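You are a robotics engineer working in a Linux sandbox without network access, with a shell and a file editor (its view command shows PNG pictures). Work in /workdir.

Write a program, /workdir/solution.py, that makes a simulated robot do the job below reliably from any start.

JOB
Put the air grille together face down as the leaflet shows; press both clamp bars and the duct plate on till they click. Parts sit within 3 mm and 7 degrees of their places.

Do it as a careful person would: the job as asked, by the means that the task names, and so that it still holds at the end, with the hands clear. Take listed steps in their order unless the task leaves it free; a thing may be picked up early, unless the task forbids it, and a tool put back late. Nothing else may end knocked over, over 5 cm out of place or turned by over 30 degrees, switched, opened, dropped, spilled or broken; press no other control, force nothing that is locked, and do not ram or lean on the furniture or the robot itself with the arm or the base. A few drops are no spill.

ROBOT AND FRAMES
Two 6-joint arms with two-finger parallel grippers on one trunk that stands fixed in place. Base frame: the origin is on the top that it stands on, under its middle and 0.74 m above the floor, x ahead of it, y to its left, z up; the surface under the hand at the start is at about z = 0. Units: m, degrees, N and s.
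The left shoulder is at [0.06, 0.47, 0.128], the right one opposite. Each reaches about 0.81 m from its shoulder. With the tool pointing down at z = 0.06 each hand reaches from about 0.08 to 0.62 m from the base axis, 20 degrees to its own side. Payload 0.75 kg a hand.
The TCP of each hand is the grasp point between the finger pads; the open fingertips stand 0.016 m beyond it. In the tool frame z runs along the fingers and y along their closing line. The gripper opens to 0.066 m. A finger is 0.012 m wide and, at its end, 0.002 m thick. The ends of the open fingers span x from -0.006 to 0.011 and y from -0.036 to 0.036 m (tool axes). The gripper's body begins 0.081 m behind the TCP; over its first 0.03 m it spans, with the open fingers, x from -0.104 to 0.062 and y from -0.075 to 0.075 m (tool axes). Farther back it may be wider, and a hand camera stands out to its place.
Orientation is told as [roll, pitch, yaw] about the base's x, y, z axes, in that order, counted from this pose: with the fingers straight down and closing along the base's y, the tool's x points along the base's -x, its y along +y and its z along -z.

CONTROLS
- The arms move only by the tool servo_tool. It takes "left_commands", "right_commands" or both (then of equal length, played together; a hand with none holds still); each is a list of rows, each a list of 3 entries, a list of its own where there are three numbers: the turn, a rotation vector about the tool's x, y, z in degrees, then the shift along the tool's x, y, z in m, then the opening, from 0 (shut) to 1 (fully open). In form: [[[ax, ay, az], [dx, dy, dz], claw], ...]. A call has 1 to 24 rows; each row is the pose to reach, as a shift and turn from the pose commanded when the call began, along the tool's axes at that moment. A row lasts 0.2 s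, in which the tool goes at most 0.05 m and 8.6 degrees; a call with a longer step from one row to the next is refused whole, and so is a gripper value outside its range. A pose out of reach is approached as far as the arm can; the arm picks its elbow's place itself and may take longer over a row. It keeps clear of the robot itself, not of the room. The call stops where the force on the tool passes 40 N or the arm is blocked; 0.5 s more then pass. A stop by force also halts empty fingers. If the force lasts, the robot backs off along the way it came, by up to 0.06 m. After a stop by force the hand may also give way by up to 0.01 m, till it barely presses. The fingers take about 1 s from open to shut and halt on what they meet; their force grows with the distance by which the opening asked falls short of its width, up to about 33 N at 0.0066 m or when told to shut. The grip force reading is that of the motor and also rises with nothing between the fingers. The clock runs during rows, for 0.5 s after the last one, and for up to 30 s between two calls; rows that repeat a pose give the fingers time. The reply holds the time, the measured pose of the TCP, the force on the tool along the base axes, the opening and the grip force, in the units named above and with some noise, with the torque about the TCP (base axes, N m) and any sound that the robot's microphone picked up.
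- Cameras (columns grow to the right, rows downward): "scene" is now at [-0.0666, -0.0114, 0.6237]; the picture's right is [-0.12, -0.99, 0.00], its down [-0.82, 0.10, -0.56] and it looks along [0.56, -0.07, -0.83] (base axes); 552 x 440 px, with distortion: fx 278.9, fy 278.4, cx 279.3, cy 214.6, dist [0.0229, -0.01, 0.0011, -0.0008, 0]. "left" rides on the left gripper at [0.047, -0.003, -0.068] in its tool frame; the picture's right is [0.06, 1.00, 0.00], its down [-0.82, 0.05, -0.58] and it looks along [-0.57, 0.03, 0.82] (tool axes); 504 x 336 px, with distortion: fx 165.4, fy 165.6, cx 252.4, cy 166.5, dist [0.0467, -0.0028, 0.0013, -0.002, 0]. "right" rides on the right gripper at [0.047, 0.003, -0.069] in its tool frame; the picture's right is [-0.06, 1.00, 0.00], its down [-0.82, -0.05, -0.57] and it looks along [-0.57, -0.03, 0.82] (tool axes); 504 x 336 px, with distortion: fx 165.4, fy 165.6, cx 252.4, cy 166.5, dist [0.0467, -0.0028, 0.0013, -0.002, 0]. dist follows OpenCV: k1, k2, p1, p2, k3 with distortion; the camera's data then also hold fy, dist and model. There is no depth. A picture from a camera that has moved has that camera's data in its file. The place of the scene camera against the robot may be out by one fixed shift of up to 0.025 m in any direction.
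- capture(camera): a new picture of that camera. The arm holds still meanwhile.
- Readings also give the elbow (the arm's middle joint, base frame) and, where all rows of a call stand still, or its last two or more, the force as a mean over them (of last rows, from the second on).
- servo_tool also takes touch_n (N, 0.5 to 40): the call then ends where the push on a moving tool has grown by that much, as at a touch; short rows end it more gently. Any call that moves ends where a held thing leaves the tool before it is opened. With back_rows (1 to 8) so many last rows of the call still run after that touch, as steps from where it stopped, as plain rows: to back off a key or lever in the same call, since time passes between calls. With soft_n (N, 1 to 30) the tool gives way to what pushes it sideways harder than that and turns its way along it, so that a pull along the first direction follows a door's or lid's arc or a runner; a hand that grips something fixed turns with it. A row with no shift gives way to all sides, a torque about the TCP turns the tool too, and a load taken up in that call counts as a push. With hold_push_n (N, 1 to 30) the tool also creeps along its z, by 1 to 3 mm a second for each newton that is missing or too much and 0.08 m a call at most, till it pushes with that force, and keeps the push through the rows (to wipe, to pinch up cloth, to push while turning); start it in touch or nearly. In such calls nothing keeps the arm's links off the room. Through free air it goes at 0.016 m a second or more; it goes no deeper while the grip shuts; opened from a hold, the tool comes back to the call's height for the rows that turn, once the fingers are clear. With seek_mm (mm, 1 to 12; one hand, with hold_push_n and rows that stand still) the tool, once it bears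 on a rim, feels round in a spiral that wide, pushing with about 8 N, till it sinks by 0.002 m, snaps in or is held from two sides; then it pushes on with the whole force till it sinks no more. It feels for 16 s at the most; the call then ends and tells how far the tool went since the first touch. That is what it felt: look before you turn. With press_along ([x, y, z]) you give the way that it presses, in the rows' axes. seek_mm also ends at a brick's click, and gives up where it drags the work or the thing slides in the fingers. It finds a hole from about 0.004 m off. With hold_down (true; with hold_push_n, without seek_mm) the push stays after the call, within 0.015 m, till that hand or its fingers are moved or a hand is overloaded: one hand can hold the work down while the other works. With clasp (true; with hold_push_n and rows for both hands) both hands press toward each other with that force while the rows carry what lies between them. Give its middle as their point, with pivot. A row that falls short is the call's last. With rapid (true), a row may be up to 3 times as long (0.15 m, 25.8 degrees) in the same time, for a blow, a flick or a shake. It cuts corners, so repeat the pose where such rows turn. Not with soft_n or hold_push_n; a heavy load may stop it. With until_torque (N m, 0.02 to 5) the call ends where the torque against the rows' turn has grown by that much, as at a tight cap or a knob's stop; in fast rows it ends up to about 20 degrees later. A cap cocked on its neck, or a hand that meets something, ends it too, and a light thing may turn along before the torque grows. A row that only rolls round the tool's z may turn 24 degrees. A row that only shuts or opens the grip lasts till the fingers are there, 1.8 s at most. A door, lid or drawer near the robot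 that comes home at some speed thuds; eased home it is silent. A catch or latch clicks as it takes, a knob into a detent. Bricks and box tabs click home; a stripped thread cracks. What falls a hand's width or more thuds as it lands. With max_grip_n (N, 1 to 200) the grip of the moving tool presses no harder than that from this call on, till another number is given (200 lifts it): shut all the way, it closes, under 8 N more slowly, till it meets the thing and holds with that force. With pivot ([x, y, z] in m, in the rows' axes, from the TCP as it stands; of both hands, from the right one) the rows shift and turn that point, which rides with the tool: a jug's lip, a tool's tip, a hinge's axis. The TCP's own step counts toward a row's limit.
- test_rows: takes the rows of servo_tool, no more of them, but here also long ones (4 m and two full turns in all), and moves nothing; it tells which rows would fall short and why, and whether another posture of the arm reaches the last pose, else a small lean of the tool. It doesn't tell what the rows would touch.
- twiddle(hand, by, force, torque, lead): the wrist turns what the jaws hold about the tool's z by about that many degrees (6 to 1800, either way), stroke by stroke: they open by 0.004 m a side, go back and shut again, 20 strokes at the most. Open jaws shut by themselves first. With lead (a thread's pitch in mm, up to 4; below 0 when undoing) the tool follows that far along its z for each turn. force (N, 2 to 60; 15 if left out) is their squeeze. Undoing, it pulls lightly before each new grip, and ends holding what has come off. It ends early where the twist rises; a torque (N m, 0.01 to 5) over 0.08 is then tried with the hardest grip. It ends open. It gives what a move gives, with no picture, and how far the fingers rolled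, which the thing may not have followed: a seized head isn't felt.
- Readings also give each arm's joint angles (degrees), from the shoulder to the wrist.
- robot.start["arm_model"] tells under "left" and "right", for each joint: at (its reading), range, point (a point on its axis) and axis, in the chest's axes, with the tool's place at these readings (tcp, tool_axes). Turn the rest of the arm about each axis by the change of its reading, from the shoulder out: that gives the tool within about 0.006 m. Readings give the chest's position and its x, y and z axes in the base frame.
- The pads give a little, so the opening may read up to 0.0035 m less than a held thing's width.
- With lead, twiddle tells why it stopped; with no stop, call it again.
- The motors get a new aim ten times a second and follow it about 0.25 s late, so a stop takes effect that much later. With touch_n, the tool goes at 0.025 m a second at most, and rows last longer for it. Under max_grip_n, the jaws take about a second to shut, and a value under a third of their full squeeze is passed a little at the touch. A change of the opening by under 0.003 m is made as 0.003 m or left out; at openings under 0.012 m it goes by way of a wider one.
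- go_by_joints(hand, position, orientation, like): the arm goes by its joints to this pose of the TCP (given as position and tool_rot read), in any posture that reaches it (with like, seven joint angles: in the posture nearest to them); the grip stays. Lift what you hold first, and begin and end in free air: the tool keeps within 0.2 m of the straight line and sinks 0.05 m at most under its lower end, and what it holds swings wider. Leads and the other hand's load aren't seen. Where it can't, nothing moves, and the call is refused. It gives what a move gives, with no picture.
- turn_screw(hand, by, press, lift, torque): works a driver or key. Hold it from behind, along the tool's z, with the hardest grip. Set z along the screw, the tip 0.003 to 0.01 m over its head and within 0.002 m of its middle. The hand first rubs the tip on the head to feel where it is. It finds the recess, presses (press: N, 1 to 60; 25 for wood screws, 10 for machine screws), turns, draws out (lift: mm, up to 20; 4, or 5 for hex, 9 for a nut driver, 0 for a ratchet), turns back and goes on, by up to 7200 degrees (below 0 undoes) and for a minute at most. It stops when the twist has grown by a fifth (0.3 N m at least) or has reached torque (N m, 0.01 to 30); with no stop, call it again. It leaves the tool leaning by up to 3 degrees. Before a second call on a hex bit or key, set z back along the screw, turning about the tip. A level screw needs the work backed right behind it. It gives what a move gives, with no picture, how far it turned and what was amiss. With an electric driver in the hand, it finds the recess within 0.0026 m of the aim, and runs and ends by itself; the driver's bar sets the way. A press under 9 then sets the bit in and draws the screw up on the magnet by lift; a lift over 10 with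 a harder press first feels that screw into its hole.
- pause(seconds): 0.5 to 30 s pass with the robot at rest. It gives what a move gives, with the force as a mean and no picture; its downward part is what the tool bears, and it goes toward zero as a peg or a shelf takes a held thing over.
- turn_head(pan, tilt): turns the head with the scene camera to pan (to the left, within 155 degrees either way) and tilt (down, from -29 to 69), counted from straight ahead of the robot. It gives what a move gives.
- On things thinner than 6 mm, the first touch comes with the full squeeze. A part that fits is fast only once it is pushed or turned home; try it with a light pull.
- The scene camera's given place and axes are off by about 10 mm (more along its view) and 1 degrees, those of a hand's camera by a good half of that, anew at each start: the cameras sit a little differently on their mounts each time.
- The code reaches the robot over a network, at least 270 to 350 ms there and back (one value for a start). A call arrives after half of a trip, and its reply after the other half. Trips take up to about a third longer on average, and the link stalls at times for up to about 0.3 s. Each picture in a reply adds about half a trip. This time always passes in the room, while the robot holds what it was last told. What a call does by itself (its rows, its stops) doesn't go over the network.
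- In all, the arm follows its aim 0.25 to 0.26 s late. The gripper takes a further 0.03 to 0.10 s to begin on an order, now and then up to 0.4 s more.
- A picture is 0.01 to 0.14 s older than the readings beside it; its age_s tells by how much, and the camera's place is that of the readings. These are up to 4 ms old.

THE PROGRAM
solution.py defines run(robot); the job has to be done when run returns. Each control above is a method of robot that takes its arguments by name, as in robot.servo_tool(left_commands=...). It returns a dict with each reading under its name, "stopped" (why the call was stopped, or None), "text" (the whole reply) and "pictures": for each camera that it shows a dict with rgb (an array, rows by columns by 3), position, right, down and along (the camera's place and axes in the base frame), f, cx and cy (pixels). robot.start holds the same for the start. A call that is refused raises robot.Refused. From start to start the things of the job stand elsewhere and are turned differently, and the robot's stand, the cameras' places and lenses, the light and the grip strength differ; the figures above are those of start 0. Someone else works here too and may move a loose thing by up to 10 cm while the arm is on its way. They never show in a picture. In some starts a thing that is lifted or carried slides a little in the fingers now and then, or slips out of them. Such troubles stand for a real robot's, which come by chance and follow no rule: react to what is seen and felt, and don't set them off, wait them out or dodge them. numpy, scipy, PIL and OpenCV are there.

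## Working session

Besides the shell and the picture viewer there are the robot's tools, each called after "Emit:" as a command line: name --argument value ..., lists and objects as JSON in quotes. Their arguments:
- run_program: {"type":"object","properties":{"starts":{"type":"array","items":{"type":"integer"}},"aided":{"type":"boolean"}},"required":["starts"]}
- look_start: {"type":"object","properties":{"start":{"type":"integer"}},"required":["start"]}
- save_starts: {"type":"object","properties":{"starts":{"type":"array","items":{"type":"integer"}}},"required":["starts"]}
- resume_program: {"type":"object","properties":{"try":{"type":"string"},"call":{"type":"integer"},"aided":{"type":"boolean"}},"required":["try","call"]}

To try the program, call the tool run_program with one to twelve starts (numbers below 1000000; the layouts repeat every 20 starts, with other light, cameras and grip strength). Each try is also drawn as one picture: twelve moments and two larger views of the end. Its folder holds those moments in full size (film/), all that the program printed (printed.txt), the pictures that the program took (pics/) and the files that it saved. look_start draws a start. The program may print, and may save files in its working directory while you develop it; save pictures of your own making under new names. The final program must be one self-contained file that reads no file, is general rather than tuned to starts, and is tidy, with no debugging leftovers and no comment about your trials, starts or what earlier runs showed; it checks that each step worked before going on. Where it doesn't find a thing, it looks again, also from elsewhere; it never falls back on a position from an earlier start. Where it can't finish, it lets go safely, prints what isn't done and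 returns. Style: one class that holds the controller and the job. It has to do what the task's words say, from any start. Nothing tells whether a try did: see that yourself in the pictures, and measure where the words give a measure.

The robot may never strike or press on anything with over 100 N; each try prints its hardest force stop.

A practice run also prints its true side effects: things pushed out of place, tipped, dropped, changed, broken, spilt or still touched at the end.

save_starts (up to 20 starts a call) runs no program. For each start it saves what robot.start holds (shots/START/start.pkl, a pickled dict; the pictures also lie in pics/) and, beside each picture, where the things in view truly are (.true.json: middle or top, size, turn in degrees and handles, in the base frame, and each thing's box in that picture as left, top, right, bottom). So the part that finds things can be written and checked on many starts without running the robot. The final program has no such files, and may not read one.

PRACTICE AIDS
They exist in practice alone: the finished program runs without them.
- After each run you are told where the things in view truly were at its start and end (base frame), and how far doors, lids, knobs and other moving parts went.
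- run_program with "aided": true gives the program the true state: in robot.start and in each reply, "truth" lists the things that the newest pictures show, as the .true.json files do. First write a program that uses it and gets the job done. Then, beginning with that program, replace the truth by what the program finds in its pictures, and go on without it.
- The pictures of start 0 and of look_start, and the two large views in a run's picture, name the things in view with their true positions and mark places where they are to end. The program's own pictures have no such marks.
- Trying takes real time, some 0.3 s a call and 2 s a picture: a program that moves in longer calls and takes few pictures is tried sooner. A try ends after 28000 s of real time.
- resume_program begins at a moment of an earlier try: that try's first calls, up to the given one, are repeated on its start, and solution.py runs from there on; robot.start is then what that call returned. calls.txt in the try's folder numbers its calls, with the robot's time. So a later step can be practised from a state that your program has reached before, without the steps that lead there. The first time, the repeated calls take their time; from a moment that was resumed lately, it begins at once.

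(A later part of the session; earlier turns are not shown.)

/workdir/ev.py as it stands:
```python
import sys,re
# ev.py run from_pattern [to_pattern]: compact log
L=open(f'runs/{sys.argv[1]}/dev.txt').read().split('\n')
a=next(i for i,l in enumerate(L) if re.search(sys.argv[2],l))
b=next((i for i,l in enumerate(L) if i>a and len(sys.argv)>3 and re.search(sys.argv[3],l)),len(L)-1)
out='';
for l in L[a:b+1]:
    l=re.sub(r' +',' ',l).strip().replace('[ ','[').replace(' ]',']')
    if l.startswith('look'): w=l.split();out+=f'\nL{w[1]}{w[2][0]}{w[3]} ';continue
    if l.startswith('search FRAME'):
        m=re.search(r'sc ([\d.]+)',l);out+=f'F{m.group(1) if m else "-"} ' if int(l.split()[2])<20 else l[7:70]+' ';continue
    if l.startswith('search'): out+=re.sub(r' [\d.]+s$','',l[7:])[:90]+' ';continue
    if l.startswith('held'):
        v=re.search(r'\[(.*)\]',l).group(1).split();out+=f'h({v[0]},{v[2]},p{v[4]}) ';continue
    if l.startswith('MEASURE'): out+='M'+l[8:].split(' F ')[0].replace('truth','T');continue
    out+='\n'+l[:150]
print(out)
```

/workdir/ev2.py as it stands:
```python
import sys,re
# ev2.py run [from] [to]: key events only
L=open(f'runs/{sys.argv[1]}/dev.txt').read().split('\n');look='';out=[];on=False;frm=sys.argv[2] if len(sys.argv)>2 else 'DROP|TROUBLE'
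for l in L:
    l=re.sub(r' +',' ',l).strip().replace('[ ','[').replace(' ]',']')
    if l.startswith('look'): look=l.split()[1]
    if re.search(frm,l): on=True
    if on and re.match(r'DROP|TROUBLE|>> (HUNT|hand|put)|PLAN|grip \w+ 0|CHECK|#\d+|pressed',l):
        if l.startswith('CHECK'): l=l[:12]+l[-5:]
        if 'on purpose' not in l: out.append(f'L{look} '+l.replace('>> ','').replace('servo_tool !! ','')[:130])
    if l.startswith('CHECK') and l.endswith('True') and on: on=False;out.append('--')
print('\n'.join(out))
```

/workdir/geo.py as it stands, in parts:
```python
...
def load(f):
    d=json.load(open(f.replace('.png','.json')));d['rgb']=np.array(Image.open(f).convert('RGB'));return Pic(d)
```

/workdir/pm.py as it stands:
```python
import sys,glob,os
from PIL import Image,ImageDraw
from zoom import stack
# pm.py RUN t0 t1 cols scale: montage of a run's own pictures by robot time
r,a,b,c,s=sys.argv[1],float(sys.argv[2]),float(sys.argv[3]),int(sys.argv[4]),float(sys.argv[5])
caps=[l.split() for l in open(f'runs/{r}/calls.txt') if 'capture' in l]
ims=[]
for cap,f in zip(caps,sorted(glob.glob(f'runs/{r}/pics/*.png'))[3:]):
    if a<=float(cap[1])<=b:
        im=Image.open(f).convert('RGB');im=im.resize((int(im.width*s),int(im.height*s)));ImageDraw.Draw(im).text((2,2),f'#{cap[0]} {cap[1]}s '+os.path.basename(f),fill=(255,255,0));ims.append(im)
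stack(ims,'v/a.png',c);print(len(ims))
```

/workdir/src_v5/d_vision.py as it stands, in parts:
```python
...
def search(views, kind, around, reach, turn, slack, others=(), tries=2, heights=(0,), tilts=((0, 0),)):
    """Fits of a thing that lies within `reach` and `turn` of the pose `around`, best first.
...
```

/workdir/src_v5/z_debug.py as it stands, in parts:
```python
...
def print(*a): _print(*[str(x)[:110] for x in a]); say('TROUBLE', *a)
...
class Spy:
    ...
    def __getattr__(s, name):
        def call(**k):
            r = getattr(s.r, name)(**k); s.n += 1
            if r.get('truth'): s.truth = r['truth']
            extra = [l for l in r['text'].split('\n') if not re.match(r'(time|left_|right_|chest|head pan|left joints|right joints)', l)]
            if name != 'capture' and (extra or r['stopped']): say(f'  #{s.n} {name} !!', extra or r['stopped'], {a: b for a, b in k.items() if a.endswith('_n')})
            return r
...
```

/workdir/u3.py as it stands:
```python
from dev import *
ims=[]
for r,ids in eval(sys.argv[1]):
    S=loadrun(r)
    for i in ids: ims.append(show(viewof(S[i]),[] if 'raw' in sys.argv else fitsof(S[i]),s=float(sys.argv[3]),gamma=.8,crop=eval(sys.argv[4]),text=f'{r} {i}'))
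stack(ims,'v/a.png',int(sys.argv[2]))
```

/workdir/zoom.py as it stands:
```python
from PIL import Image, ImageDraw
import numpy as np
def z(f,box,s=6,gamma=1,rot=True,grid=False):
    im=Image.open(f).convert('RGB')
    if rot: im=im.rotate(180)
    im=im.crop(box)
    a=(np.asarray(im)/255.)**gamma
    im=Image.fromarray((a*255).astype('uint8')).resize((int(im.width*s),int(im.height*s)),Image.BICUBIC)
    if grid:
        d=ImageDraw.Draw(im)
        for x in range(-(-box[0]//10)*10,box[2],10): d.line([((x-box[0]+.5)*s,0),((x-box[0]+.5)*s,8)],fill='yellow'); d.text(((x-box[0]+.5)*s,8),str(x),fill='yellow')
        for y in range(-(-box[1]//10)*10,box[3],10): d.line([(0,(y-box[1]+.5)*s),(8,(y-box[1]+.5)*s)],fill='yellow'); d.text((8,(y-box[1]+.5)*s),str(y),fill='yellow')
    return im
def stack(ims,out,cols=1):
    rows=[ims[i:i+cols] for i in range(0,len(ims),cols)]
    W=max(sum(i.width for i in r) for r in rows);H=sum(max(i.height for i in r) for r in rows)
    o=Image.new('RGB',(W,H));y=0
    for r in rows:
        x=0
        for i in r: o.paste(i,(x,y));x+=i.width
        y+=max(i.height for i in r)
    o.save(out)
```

View /workdir/v/a.png

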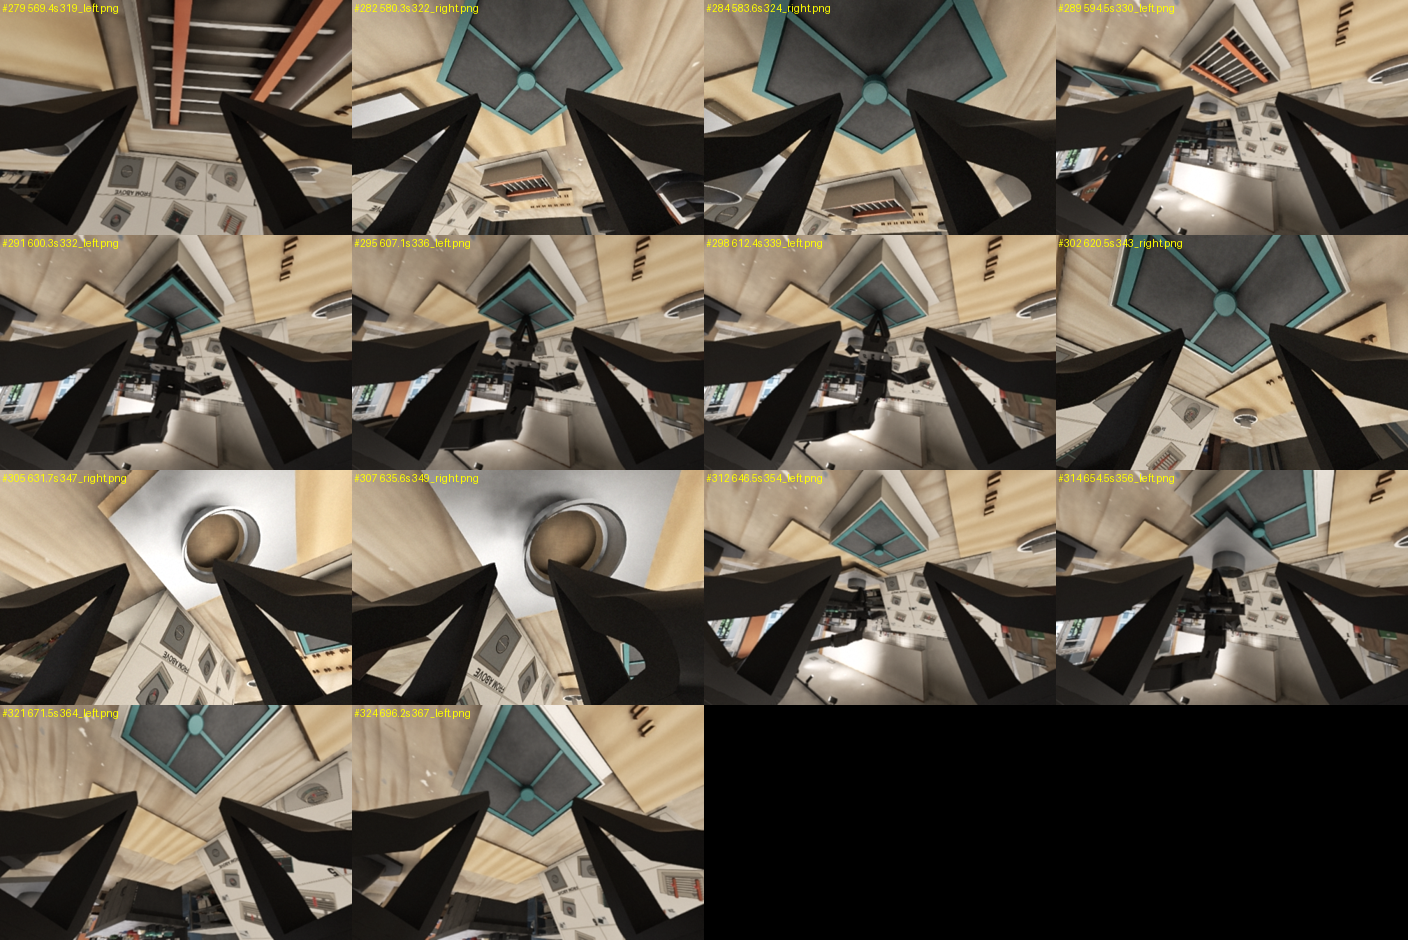

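```bash
cd /workdir; python - <<'E'
from PIL import Image
from zoom import stack
import json
ims=[]
for f in ('354_left','356_left'):
    im=Image.open(f'runs/026_start100/pics/{f}.png').convert('RGB').crop((130,0,400,200)).resize((810,600),Image.BICUBIC);ims.append(im)
im=Image.open('runs/026_start100/film/09_662s.png').convert('RGB');print(im.size);ims.append(im.crop((130,70,400,270)).resize((810,600),Image.BICUBIC))
im=Image.open('runs/026_start100/pics/349_right.png').convert('RGB').resize((810,540),Image.BICUBIC);ims.append(im)
stack(ims,'v/a.png',2)
E
ls runs/026_start100/film
```

```text
(640, 400)
00_0s.png
01_35s.png
02_86s.png
03_126s.png
04_180s.png
05_226s.png
06_311s.png
07_384s.png
08_530s.png
09_662s.png
10_883s.png
11_966s.png
```

View /workdir/v/a.png

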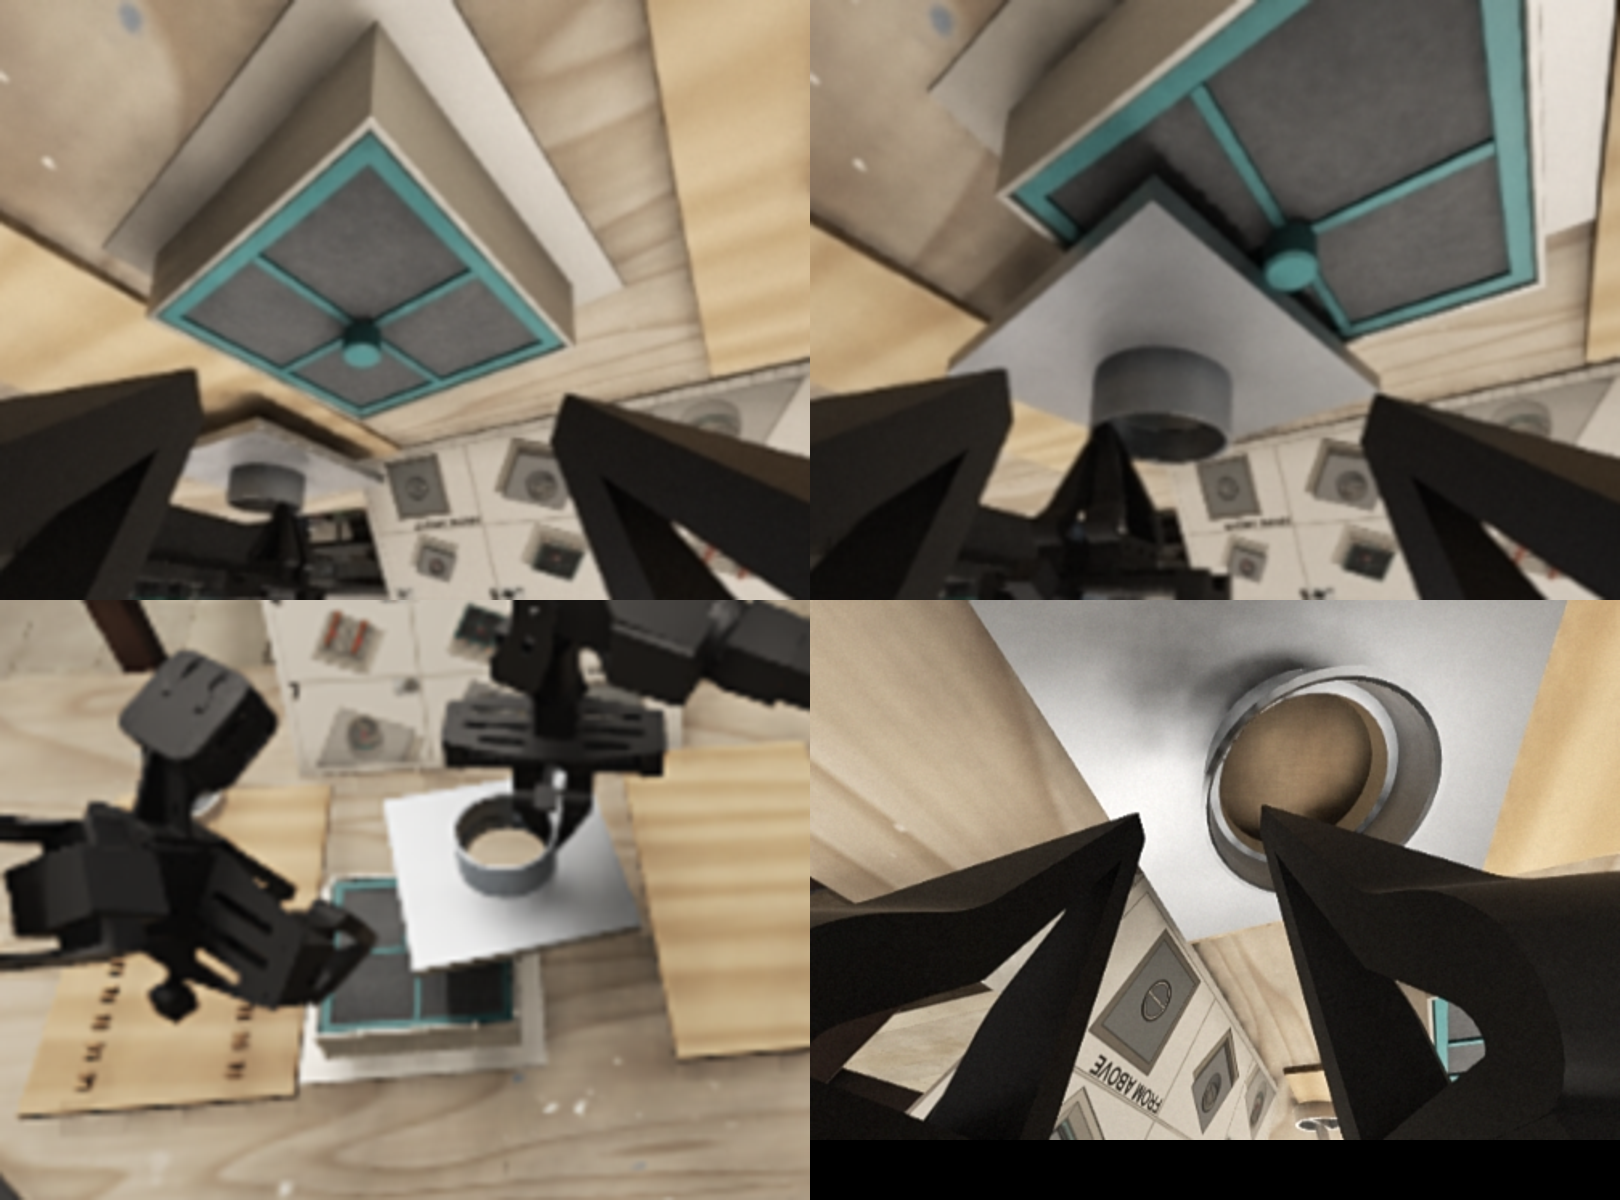

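```bash
cd /workdir; python pm.py 026_start100 840 940 5 0.55; cp v/a.png v/b.png; awk '/capture/{printf "%s:%s ", $1,$2}' runs/026_start106/calls.txt; echo; grep -n go_by runs/026_start106/calls.txt | tr '\n' ';'
```

```text
8
5:10.1 7:27.8 9:33.8 11:43.5 13:48.5 16:58.2 18:64.4 20:77.2 22:82.4 25:101.8 27:106.9 36:125.1 39:135.9 41:139.1 47:152.8 53:162.5 59:172.3 65:181.9 69:188.2 71:191.4 78:203.7 85:220.2 88:235.0 93:243.5 95:246.7 98:251.2 104:261.0 108:267.3 110:270.6 117:282.7 121:289.8 124:297.9 126:301.1 131:313.5 137:323.6 142:331.7 144:334.9 149:343.7 153:350.2 155:357.1 157:360.4 163:374.1 166:378.9 168:382.0 175:394.1 179:400.7 181:407.6 183:410.9 188:422.7 192:429.1 194:432.4 198:439.1 202:446.0 204:452.7 206:455.9 211:468.0 216:476.5 218:479.8 224:490.4 228:496.9 230:503.8 232:507.0 237:518.5 240:523.3 242:526.5 246:533.4 250:539.9 252:546.7 254:550.0 262:567.2 265:572.1 267:575.2 270:580.4 274:587.4 276:594.0 278:597.0 284:611.6 287:625.9 289:630.0 291:634.0 293:653.1 295:656.2 302:670.4 305:675.1 307:678.6 309:682.0 321:708.1 323:714.2 325:717.5 330:727.7 336:737.8 342:747.5 344:750.8 346:753.9 363:790.3 366:800.9 368:804.5 374:817.2 376:823.0 380:830.2 383:835.8 387:843.7 390:855.0 392:858.7 398:872.0 400:879.6 406:891.9 409:899.5 412:906.5 416:915.4 419:922.8 431:956.7 434:968.9 436:972.6 444:989.3 450:1003.4 452:1007.3 455:1012.8 458:1019.4 462:1027.6 
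1:1 1.5 s go_by_joints;2:2 2.6 s go_by_joints;79:79 205.4 s go_by_joints;81:81 208.8 s go_by_joints;280:280 600.9 s go_by_joints;281:281 602.0 s go_by_joints;319:319 706.1 s go_by_joints;361:361 788.2 s go_by_joints;429:429 954.6 s go_by_joints;464:464 1033.5 s go_by_joints;465:465 1034.7 s go_by_joints;
```

View /workdir/v/b.png

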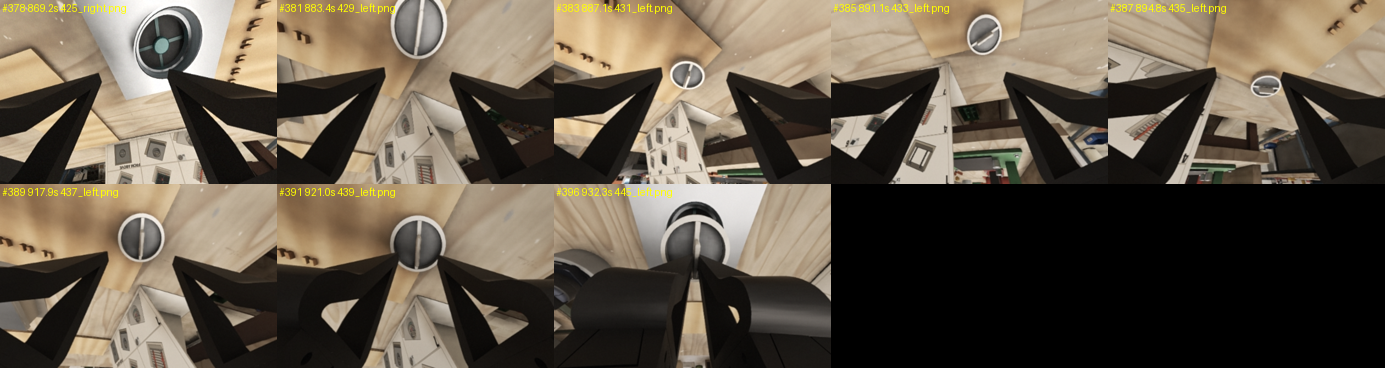

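```bash
cd /workdir; python pm.py 026_start100 690 870 5 0.55; cp v/a.png v/b.png; awk '$2>=700 && $2<=870' runs/026_start100/calls.txt | tr '\n' ';' | sed 's/servo_tool/st/g; s/capture/CAP/g; s/ s / /g'; python pm.py 026_start106 160 250 4 0.6; cp v/a.png v/c.png;  python pm.py 026_start106 585 690 4 0.6
```

```text
13
325 701.5 st;326 701.8 CAP;327 705.0 st;328 706.8 st;329 708.5 st;330 710.1 st;331 711.7 st;332 713.4 st;333 715.2 st;334 719.8 st;335 722.0 st;336 723.1 go_by_joints;337 724.1 go_by_joints;338 727.0 st;339 727.3 CAP;340 748.9 st;341 752.0 st;342 752.3 CAP;343 756.0 st;344 756.3 CAP;345 759.9 st;346 760.3 CAP;347 794.6 st;348 795.0 CAP;349 797.9 st;350 798.2 CAP;351 800.4 st;352 802.5 st;353 804.3 st;354 806.2 st;355 810.6 st;356 810.9 CAP;357 819.1 st;358 819.4 CAP;359 824.5 st;360 826.2 st;361 827.8 st;362 829.4 st;363 831.0 st;364 831.4 CAP;365 836.6 st;366 838.2 st;367 838.6 CAP;368 845.4 st;369 848.7 st;370 851.9 st;371 855.1 st;372 858.3 st;373 861.6 st;374 864.0 st;375 866.3 st;376 867.3 go_by_joints;377 868.9 st;378 869.2 CAP;10
13
```

View /workdir/v/b.png

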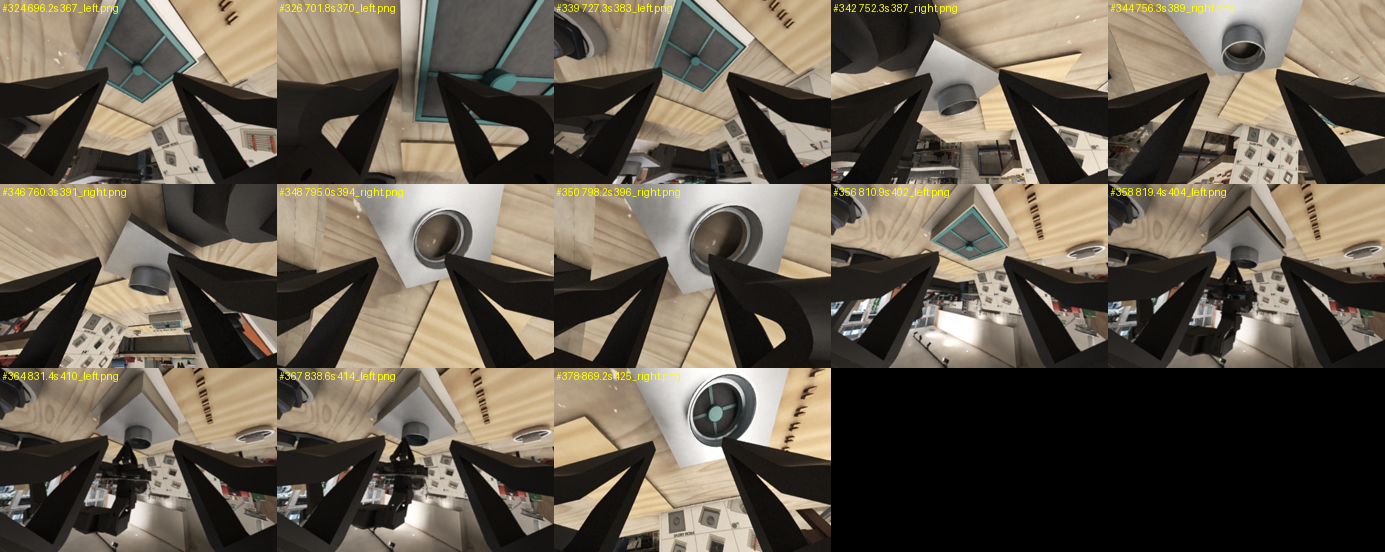

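View /workdir/v/c.png

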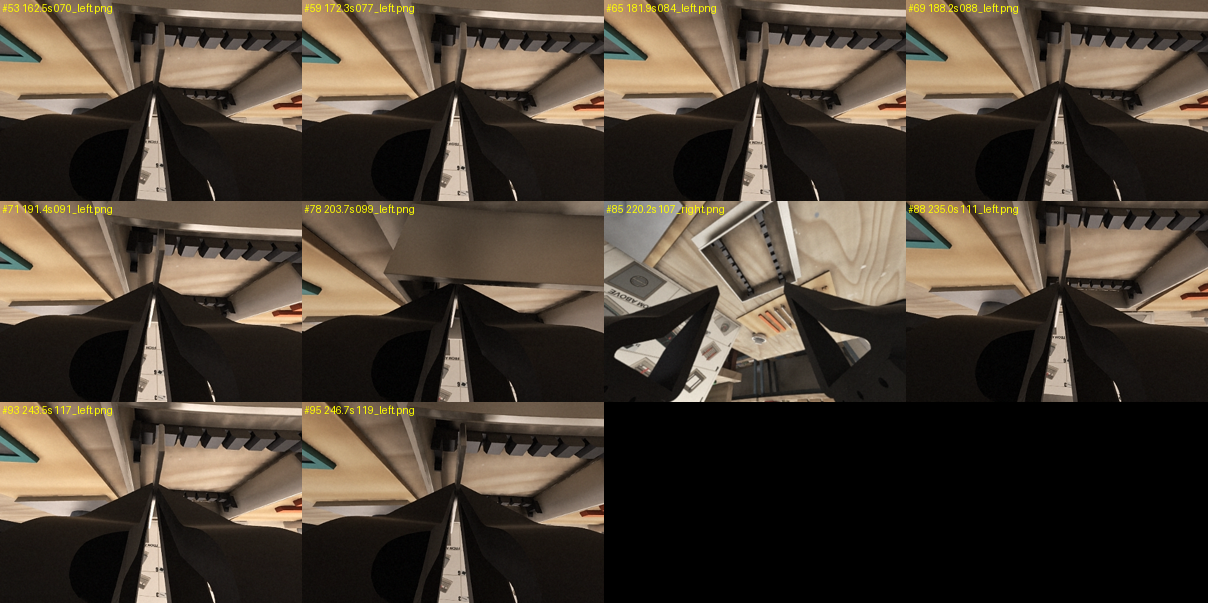

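View /workdir/v/a.png

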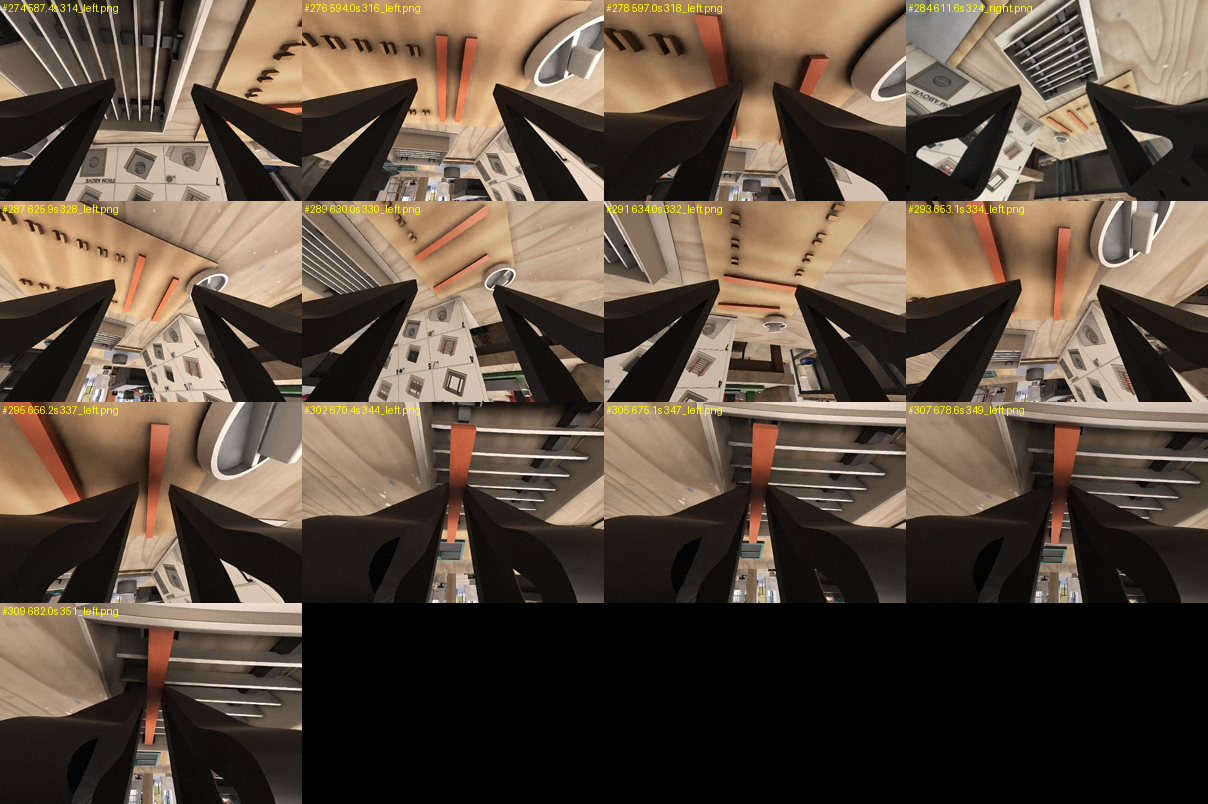

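```bash
cd /workdir; python - <<'E'
import json,glob,numpy as np
for s in range(20):
    T={}
    for f in glob.glob(f'shots/{s}/pics/*.true.json'):
        d=json.load(open(f));d=d if isinstance(d,list) else d.get('things',d)
        for t in d: T[(t['name'],tuple(np.round(t['centre'],3)))]=t
    L=list(T.values())
    f=lambda n:[t for t in L if t['name'].endswith(n)]
    fmt=lambda t:'(%d,%d,%d y%d t%d)'%(*[round(1000*c) for c in t['centre']],t['yaw'],t['tilt'])
    sl=f('grille slat')
    print(s,'F',fmt(f('frame')[0]),'slats',len(sl),sorted({(t['yaw'],t['tilt']) for t in sl}),'bars',' '.join(map(fmt,f('bar'))),'C',*map(fmt,f('cassette')),'P',*map(fmt,f('plate')),'S',*map(fmt,f('shutter')))
E
```

```text
0 F (335,20,22 y-84 t0) slats 7 [(-90.0, 0)] bars (427,270,14 y0 t0) (459,270,14 y0 t0) C (237,-291,21 y123 t0) P (485,-225,32 y-90 t0) S (537,302,28 y-70 t0)
1 F (370,20,22 y2 t0) slats 7 [(-95.0, 0)] bars (420,270,14 y-5 t0) (468,136,5 y-95 t180) C (250,-293,21 y-179 t0) P (485,-225,32 y-90 t0) S (523,301,28 y2 t0)
2 F (290,9,22 y-78 t0) slats 7 [(-86.0, 0)] bars (370,283,14 y4 t0) (402,285,14 y4 t0) C (247,-250,21 y-89 t0) P (442,-247,32 y-89 t0) S (459,289,28 y-86 t0)
3 F (295,17,22 y2 t0) slats 7 [(-90.0, 0)] bars (427,270,14 y0 t0) (459,270,14 y0 t0) C (227,-236,21 y-75 t0) P (487,-222,32 y-90 t0) S (569,324,26 y94 t13)
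4 F (292,-18,22 y-83 t0) slats 7 [(-89.0, 0)] bars (368,241,14 y1 t0) (400,241,14 y1 t0) C (198,-260,21 y-23 t0) P (435,-275,32 y-90 t0) S (481,264,28 y-170 t0)
5 F (285,-29,22 y-90 t0) slats 7 [(-89.0, 0)] bars (373,221,14 y1 t0) (405,222,14 y1 t0) C (240,-275,21 y-90 t0) P (435,-275,32 y-90 t0) S (469,320,28 y67 t0)
6 F (380,-33,22 y-170 t0) slats 7 [(-88.0, 0)] bars (422,224,14 y2 t0) (454,225,14 y2 t0) C (227,-291,21 y175 t0) P (485,-275,32 y-90 t0) S (560,296,27 y132 t14)
7 F (312,51,22 y-100 t0) slats 7 [(-90.0, 0)] bars (427,320,14 y0 t0) (459,320,14 y0 t0) C (269,-188,21 y-100 t0) P (494,-206,32 y-89 t0) S (571,345,26 y129 t12)
8 F (288,-16,22 y88 t0) slats 7 [(-97.0, 0)] bars (368,249,14 y-7 t0) (427,311,14 y-12 t0) C (190,-254,21 y-75 t0) P (435,-275,32 y-90 t0) S (504,282,28 y100 t0)
9 F (217,23,22 y-91 t0) slats 7 [(-85.0, 0)] bars (315,275,14 y5 t0) (422,200,14 y161 t0) C (140,-187,21 y171 t0) P (356,-321,32 y-96 t0) S (429,351,28 y-89 t0)
10 F (289,-35,22 y-94 t0) slats 7 [(-90.0, 0)] bars (375,176,14 y179 t0) (452,121,14 y-14 t0) C (180,-299,21 y139 t0) P (434,-285,32 y-91 t0) S (475,280,28 y-14 t0)
11 F (330,11,22 y-92 t0) slats 7 [(-90.0, 0)] bars (422,269,14 y0 t0) (454,269,14 y0 t0) C (222,-303,21 y-97 t0) P (487,-274,32 y-90 t0) S (564,340,26 y-174 t13)
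12 F (314,-14,22 y-84 t0) slats 7 [(-93.0, 0)] bars (423,256,14 y-7 t0) (454,235,14 y-3 t0) C (223,-299,21 y-108 t0) P (446,-363,32 y-86 t0) S (548,252,28 y160 t0)
13 F (305,13,22 y84 t0) slats 7 [(-90.0, 0)] bars (427,270,14 y0 t0) (459,270,14 y0 t0) C (230,-310,21 y-150 t0) P (480,-336,32 y172 t0) S (541,338,28 y-169 t0)
14 F (321,7,22 y-176 t0) slats 7 [(-90.0, 0)] bars (427,270,14 y0 t0) (456,257,14 y0 t0) C (290,-225,21 y-90 t0) P (485,-225,32 y-90 t0) S (525,361,28 y21 t0)
15 F (340,20,22 y-90 t0) slats 7 [(-90.0, 0)] bars (422,270,14 y0 t0) (454,270,14 y0 t0) C (224,-291,21 y-37 t0) P (514,-322,30 y-5 t3) S (568,308,26 y-179 t12)
16 F (327,20,22 y-94 t0) slats 7 [(-85.0, 0)] bars (419,293,14 y5 t0) (451,296,14 y5 t0) C (221,-286,21 y147 t0) P (485,-225,32 y-90 t0) S (539,388,27 y1 t10)
17 F (336,116,22 y-82 t0) slats 7 [(-88.0, 0)] bars (420,377,14 y2 t0) (452,378,14 y2 t0) C (221,-214,21 y90 t0) P (485,-147,32 y-90 t0) S (510,380,28 y-88 t0)
18 F (329,-45,22 y-98 t0) slats 7 [(-90.0, 0)] bars (427,220,14 y0 t0) (459,220,14 y0 t0) C (292,-297,21 y-90 t0) P (487,-297,32 y-90 t0) S (524,186,28 y-5 t0)
19 F (376,25,22 y174 t0) slats 7 [(-89.0, 0)] bars (425,303,14 y1 t0) (457,304,14 y1 t0) C (233,-239,21 y114 t0) P (490,-316,32 y-110 t0) S (515,305,28 y-89 t0)
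```

```bash
cd /workdir; python - <<'E'
import glob,re
for k in ('PLATE','CASSETTE','SHUTTER'):
    print(k)
    for d in sorted(glob.glob('runs/02[34]*')):
        t=open(d+'/dev.txt').read()
        m=re.search(r'PLAN \w+ '+k+r' \d+ lean (\d+).*?MEASURE (.*?) F ',t,re.S)
        print('  ',d[-2:],m.group(1),re.sub(' +',' ',m.group(2))) if k=='PLATE' or float(re.search(r'tilt (\S+)',m.group(2)+' tilt 0').group(1))>3 else 0
E
```

```text
PLATE
   40 0 [ 0.8 -1. 15.5 -0.4 -0.2 0.1] truth [ 0. 0. 17.] yaw 0 tilt 1
   41 0 [-2. -1.3 18.5 -0.4 -0.2 2.9] truth [-4.1 -0.7 20. ] yaw 3 tilt 0
   42 0 [-2.3 1.6 18.3 -0.5 1.3 1.2] truth [-2.5 2.6 20. ] yaw 1 tilt 1
   44 0 [-1.1 -0.4 19.2 -0.1 0.1 -0.7] truth [-1. 0.1 21. ] yaw -1 tilt 0
   45 0 [ 3.8 -1.6 20.6 -0.8 1.3 1.5] truth [ 3. 0. 22.] yaw 2 tilt 1
   46 0 [-1.2 -0.5 21.9 -0.6 0.7 1. ] truth [ 0.2 -1. 22. ] yaw 2 tilt 1
   47 0 [-2.6 -1.5 25.9 -0.2 0.5 -2.6] truth [-1. -0.2 29. ] yaw -3 tilt 1
   48 0 [-1.8 -2.9 17.7 -1. 0.8 -1.1] truth [-2. -1.1 20. ] yaw -1 tilt 1
   49 0 [-1.1 -0.4 18.1 -0.7 0.3 1. ] truth [-2. 1. 19.] yaw 1 tilt 1
   50 0 [-3.1 1.1 18. -0.4 0.7 3.2] truth [-3.2 2.8 20. ] yaw 3 tilt 1
   47 0 [ 0.1 0.9 19.5 -0.2 0.8 4.2] truth [ 0.8 1.2 20. ] yaw 4 tilt 1
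   51 5 [-3.5 -2.1 19.3 -0.6 1.1 3.5] truth [-1.9 -3.1 19. ] yaw 4 tilt 1
   52 0 [-3.9 -1.4 19.2 -0.6 1.3 2.2] truth [-3.2 -2.8 18. ] yaw 3 tilt 1
   53 0 [-2.6 -2.6 21.6 -0.4 -0.1 -1.1] truth [-1.6 -3.2 21. ] yaw -1 tilt 0
   54 5 [-0.2 2.4 16.5 -0. 0.5 1.3] truth [ 0.1 2. 16. ] yaw 2 tilt 1
   55 0 [ 1.9 2.6 21.1 0.8 -0.3 -2.9] truth [ 1. 3. 21.] yaw -3 tilt 1
   56 5 [-2.4 -3.8 17.9 -0.8 0.5 4.7] truth [-0.7 -4.1 17. ] yaw 5 tilt 1
   57 25 [-5.9 -3.3 17.1 -1.1 1.8 3.8] truth [-3.7 -4.5 16. ] yaw 4 tilt 2
   58 0 [-2.5 -2.2 19.8 -0.5 0.7 3.8] truth [-1.7 -2.3 19. ] yaw 3 tilt 1
   59 15 [-3.7 -4.2 18.1 -1.2 -0.1 5.2] truth [-2.5 -5.3 17. ] yaw 6 tilt 1
CASSETTE
SHUTTER
```

```bash
cd /workdir; sed -i "s/if 'on purpose' not in l:/if 'on purpose' not in l and 'stops so far' not in l:/" ev2.py; sed -i "s/^    out+='\\\\n'+l\[:150\]/    if 'stops so far' not in l: out+='\\\\n'+l[:150]/" ev.py; tail -3 ev.py; sed -i "s/right joints)'/right joints|.*stops so far)'/" src/z_debug.py; grep -n "stops so far" runs/025_start64/dev.txt | head -3 | cut -c1-400; python ev2.py 025_start64 | tail -32
```

```text
    if l.startswith('MEASURE'): out+='M'+l[8:].split(' F ')[0].replace('truth','T');continue
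    if 'stops so far' not in l: out+='\n'+l[:150]
print(out)
170:  #175 servo_tool !! ['stops so far: 1, the hardest at 42 N', 'stopped in row 8 (left hand): the force on the tool passed its limit at 42 N (the readings are from after the stop); the commanded pose is now the measured one'] {}
173:  #176 servo_tool !! ['stops so far: 1, the hardest at 42 N'] {}
174:  #177 go_by_joints !! ['stops so far: 1, the hardest at 42 N'] {}
L69 HUNT True FLAT_SLAT [301.6 86.4 43.] yaw 87 tilt 9 truth [297. 87. 43.] yaw -94.0 tilt 92
L70 PLAN right FLAT_SLAT 4 lean 20 at [302.9 87.8 42.7 -5.6 8.3 86.2] tidy False
L71 grip right 0 -> 18.7 #274 33.4
L71 hand_over ['right'] {} #275
L73 PLAN left SLAT 4 lean 20 at [292.7 -8.3 129.3 0.4 -74.5 -163.7] tidy False
L74 grip left 0 -> 2.2 #296 32.9
L79 CHECK slat [ True
--
L95 DROP 0.68 [349.9 82.3 66.1 3.3 -8.4 150.]
L99 HUNT True BAR [355.9 117. 6.3] yaw 176 tilt 6 truth [353. 116. 5.] yaw -94.0 tilt 180
L100 PLAN left BAR 7 lean 10 at [358.4 119. -3.3 1.5 -9.9 176.1] tidy False
L101 grip left 0 -> 10.4 #398 33.1
L104 TROUBLE stopped in row 3 (left hand): the held thing left the tool; the commanded pose is now the measured one
L108 HUNT True BAR [291.5 40.3 36.4] yaw -175 tilt 3 truth [284. 40. 34.] yaw -85.0 tilt 177
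L109 PLAN left BAR 7 lean 10 at [290.6 40.6 31.7 -3.7 -2.1 -174.8] tidy False
L110 grip left 0 -> 10.8 #427 33.8
L115 grip left 0 -> 10.8 #447 32.5
L115 pressed [1.5 -2.3 -0.8] [-1.5, 1.9, 5.0]
L119 grip left 0 -> 10.8 #472 33.3
L119 pressed [1.7 -3.6 -0.9] [-1.0, 2.3, 4.4]
L119 hand_over ['left'] {} #482
L121 PLAN right SIDEWAYS_BAR 7 lean 20 at [288. 3.5 131.1 1.2 -74.1 162.3] tidy False
L122 grip right 0 -> 9.0 #497 32.8
L122 hand_over ['right'] {} #500
L124 PLAN left BAR 7 lean 20 at [290.1 -4.4 137.4 0.5 -76.6 -161.8] tidy False
L125 grip left 0 -> 11.5 #521 33.1
L127 TROUBLE the frame is not where it was
L134 grip left 0 -> 10.8 #560 33.7
L134 pressed [1.3 -1.9 -1.5] [-1.3, 3.4, 4.2]
L135 CHECK clamp  True
--
L170 TROUBLE The grille is assembled.
```

```bash
cd /workdir; python ev.py 025_start64 "look 99 " "look 110 "; python ev.py 025_start64 "look 123 " "look 135 "; python u3.py "[('025_start64',(99,100,101,102,103,104,124,125,126,127,128,129))]" 4 0.75 None
```

```text
L99l#387 F0.64 BAR 120 sc 0.58 d [12.2 -33.7 1.3 -6. -2.4 25.6] [0.42, 0.4] 
>> HUNT True BAR [355.9 117. 6.3] yaw 176 tilt 6 truth [353. 116. 5.] yaw -94.0 tilt 180
L100l#389 BAR 20 sc 0.81 d [-2.5 -1. -4.7 -0. -0.2 0.2] [0.52] 
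PLAN left BAR 7 lean 10 at [358.4 119. -3.3 1.5 -9.9 176.1] tidy False
L101l#391 BAR 6 sc 0.78 d [0.1 -0.1 2.1 0. -0.2 0.2] [] 
grip left 0 -> 10.4 #398 33.1
L102l#401 F0.82 h(-0.,0.3,p0.5) M[-10.8 -1. 40. -0.5 0.7 -0.2] T [-7.3 -1.5 41.] yaw 1 tilt 171
L103l#404 F0.77 h(0.,0.,p-0.) M[0.1 0. 27.5 -0.1 -0.1 0.1] T [2.8 -0.7 28.] yaw 1 tilt 171
L104l#406 F0.77 h(0.8,-4.,p-6.5) M[0.1 1. 11.9 0. -6.2 0.] T [3. 0.3 11.] yaw 2 tilt 167
TROUBLE stopped in row 3 (left hand): the held thing left the tool; the commanded pose is now the measured one
>> free_hands [] {'let_go': True} #407
>> find_frame [] {} #410
L105r#413 FRAME 120 sc 0.83 d [-0.1 -0.4 1.2 -0.1 0.2 -0.] [0.64, 0.63] 5 
L106l#416 
L107l#418 
L108l#420 F0.59 BAR 120 sc 0.55 d [-0.2 -1.9 31.5 1.2 -2.6 -3.1] [0.48, 0.46] 
>> HUNT True BAR [291.5 40.3 36.4] yaw -175 tilt 3 truth [284. 40. 34.] yaw -85.0 tilt 177
L109l#422 BAR 20 sc 0.72 d [0.7 -0.4 0.2 -0. 0.1 -0.3] [0.5] 
PLAN left BAR 7 lean 10 at [290.6 40.6 31.7 -3.7 -2.1 -174.8] tidy False
L110l#424 

L123l#506 
L124l#508 BAR 15 sc 0.56 d [0.8 3.7 2.5 5.4 1. 0.6] [0.44] 
PLAN left BAR 7 lean 20 at [290.1 -4.4 137.4 0.5 -76.6 -161.8] tidy False
L125l#510 BAR 6 sc 0.52 d [-0.3 -1.2 -0.4 -0. 0.1 -0.9] [] 
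grip left 0 -> 11.5 #521 33.1
grip right 20 -> 19.8 #522 0.1
L126l#527 F0.47 h(0.2,-0.3,p0.5) M[22.8 -7. 42. 0.4 0.4 -7.1] T [-17.5 -7. 40.] yaw -7 tilt 0
L127l#530 F0.33 
TROUBLE the frame is not where it was
>> free_hands [] {'let_go': False} #530
>> find_frame [] {} #533
L128r#536 FRAME 120 sc 0.91 d [0.3 40.3 1.1 -0. 0.1 0.] [0.67, 0.65] 5.4s 
L129l#539 F0.81 h(-0.3,-0.2,p0.2) M[9.1 2. 41.4 0.4 0.2 -0.1] T [8.9 2.5 40.] yaw 0 tilt 1
L130l#543 F0.75 h(0.,0.,p-0.) M[-1.2 0.2 28.1 0.3 -0.6 0.3] T [-0.8 1. 26.] yaw 1 tilt 1
L131l#549 F0.75 h(0.,0.,p-0.) M[-0.9 -0.5 26. -0.1 0. -0.2] T [-0.1 -0.3 23.] yaw 0 tilt 0
L132l#552 F0.73 h(-0.,0.,p-0.) M[0.2 0. 26.5 -0. 0. 0.1] T [1.1 0.4 24.] yaw 0 tilt 0
L133l#554 F0.74 h(-0.,0.,p0.) M[-0.7 0.1 12.1 -0.1 -0.1 0.1] T [0.1 0.7 10.] yaw 1 tilt 0
L134l#556 F0.72 h(0.,0.,p0.) M[-0.8 -0.9 3.7 -0.2 -0.2 0.2] T [-0.1 -0.3 1.] yaw 1 tilt 1
grip left 20 -> 19.8 #557 0.2
grip left 0 -> 10.8 #560 33.7
pressed [1.3 -1.9 -1.5] [-1.3, 3.4, 4.2]
grip left 20 -> 19.8 #564 0.0
L135l#568 
```

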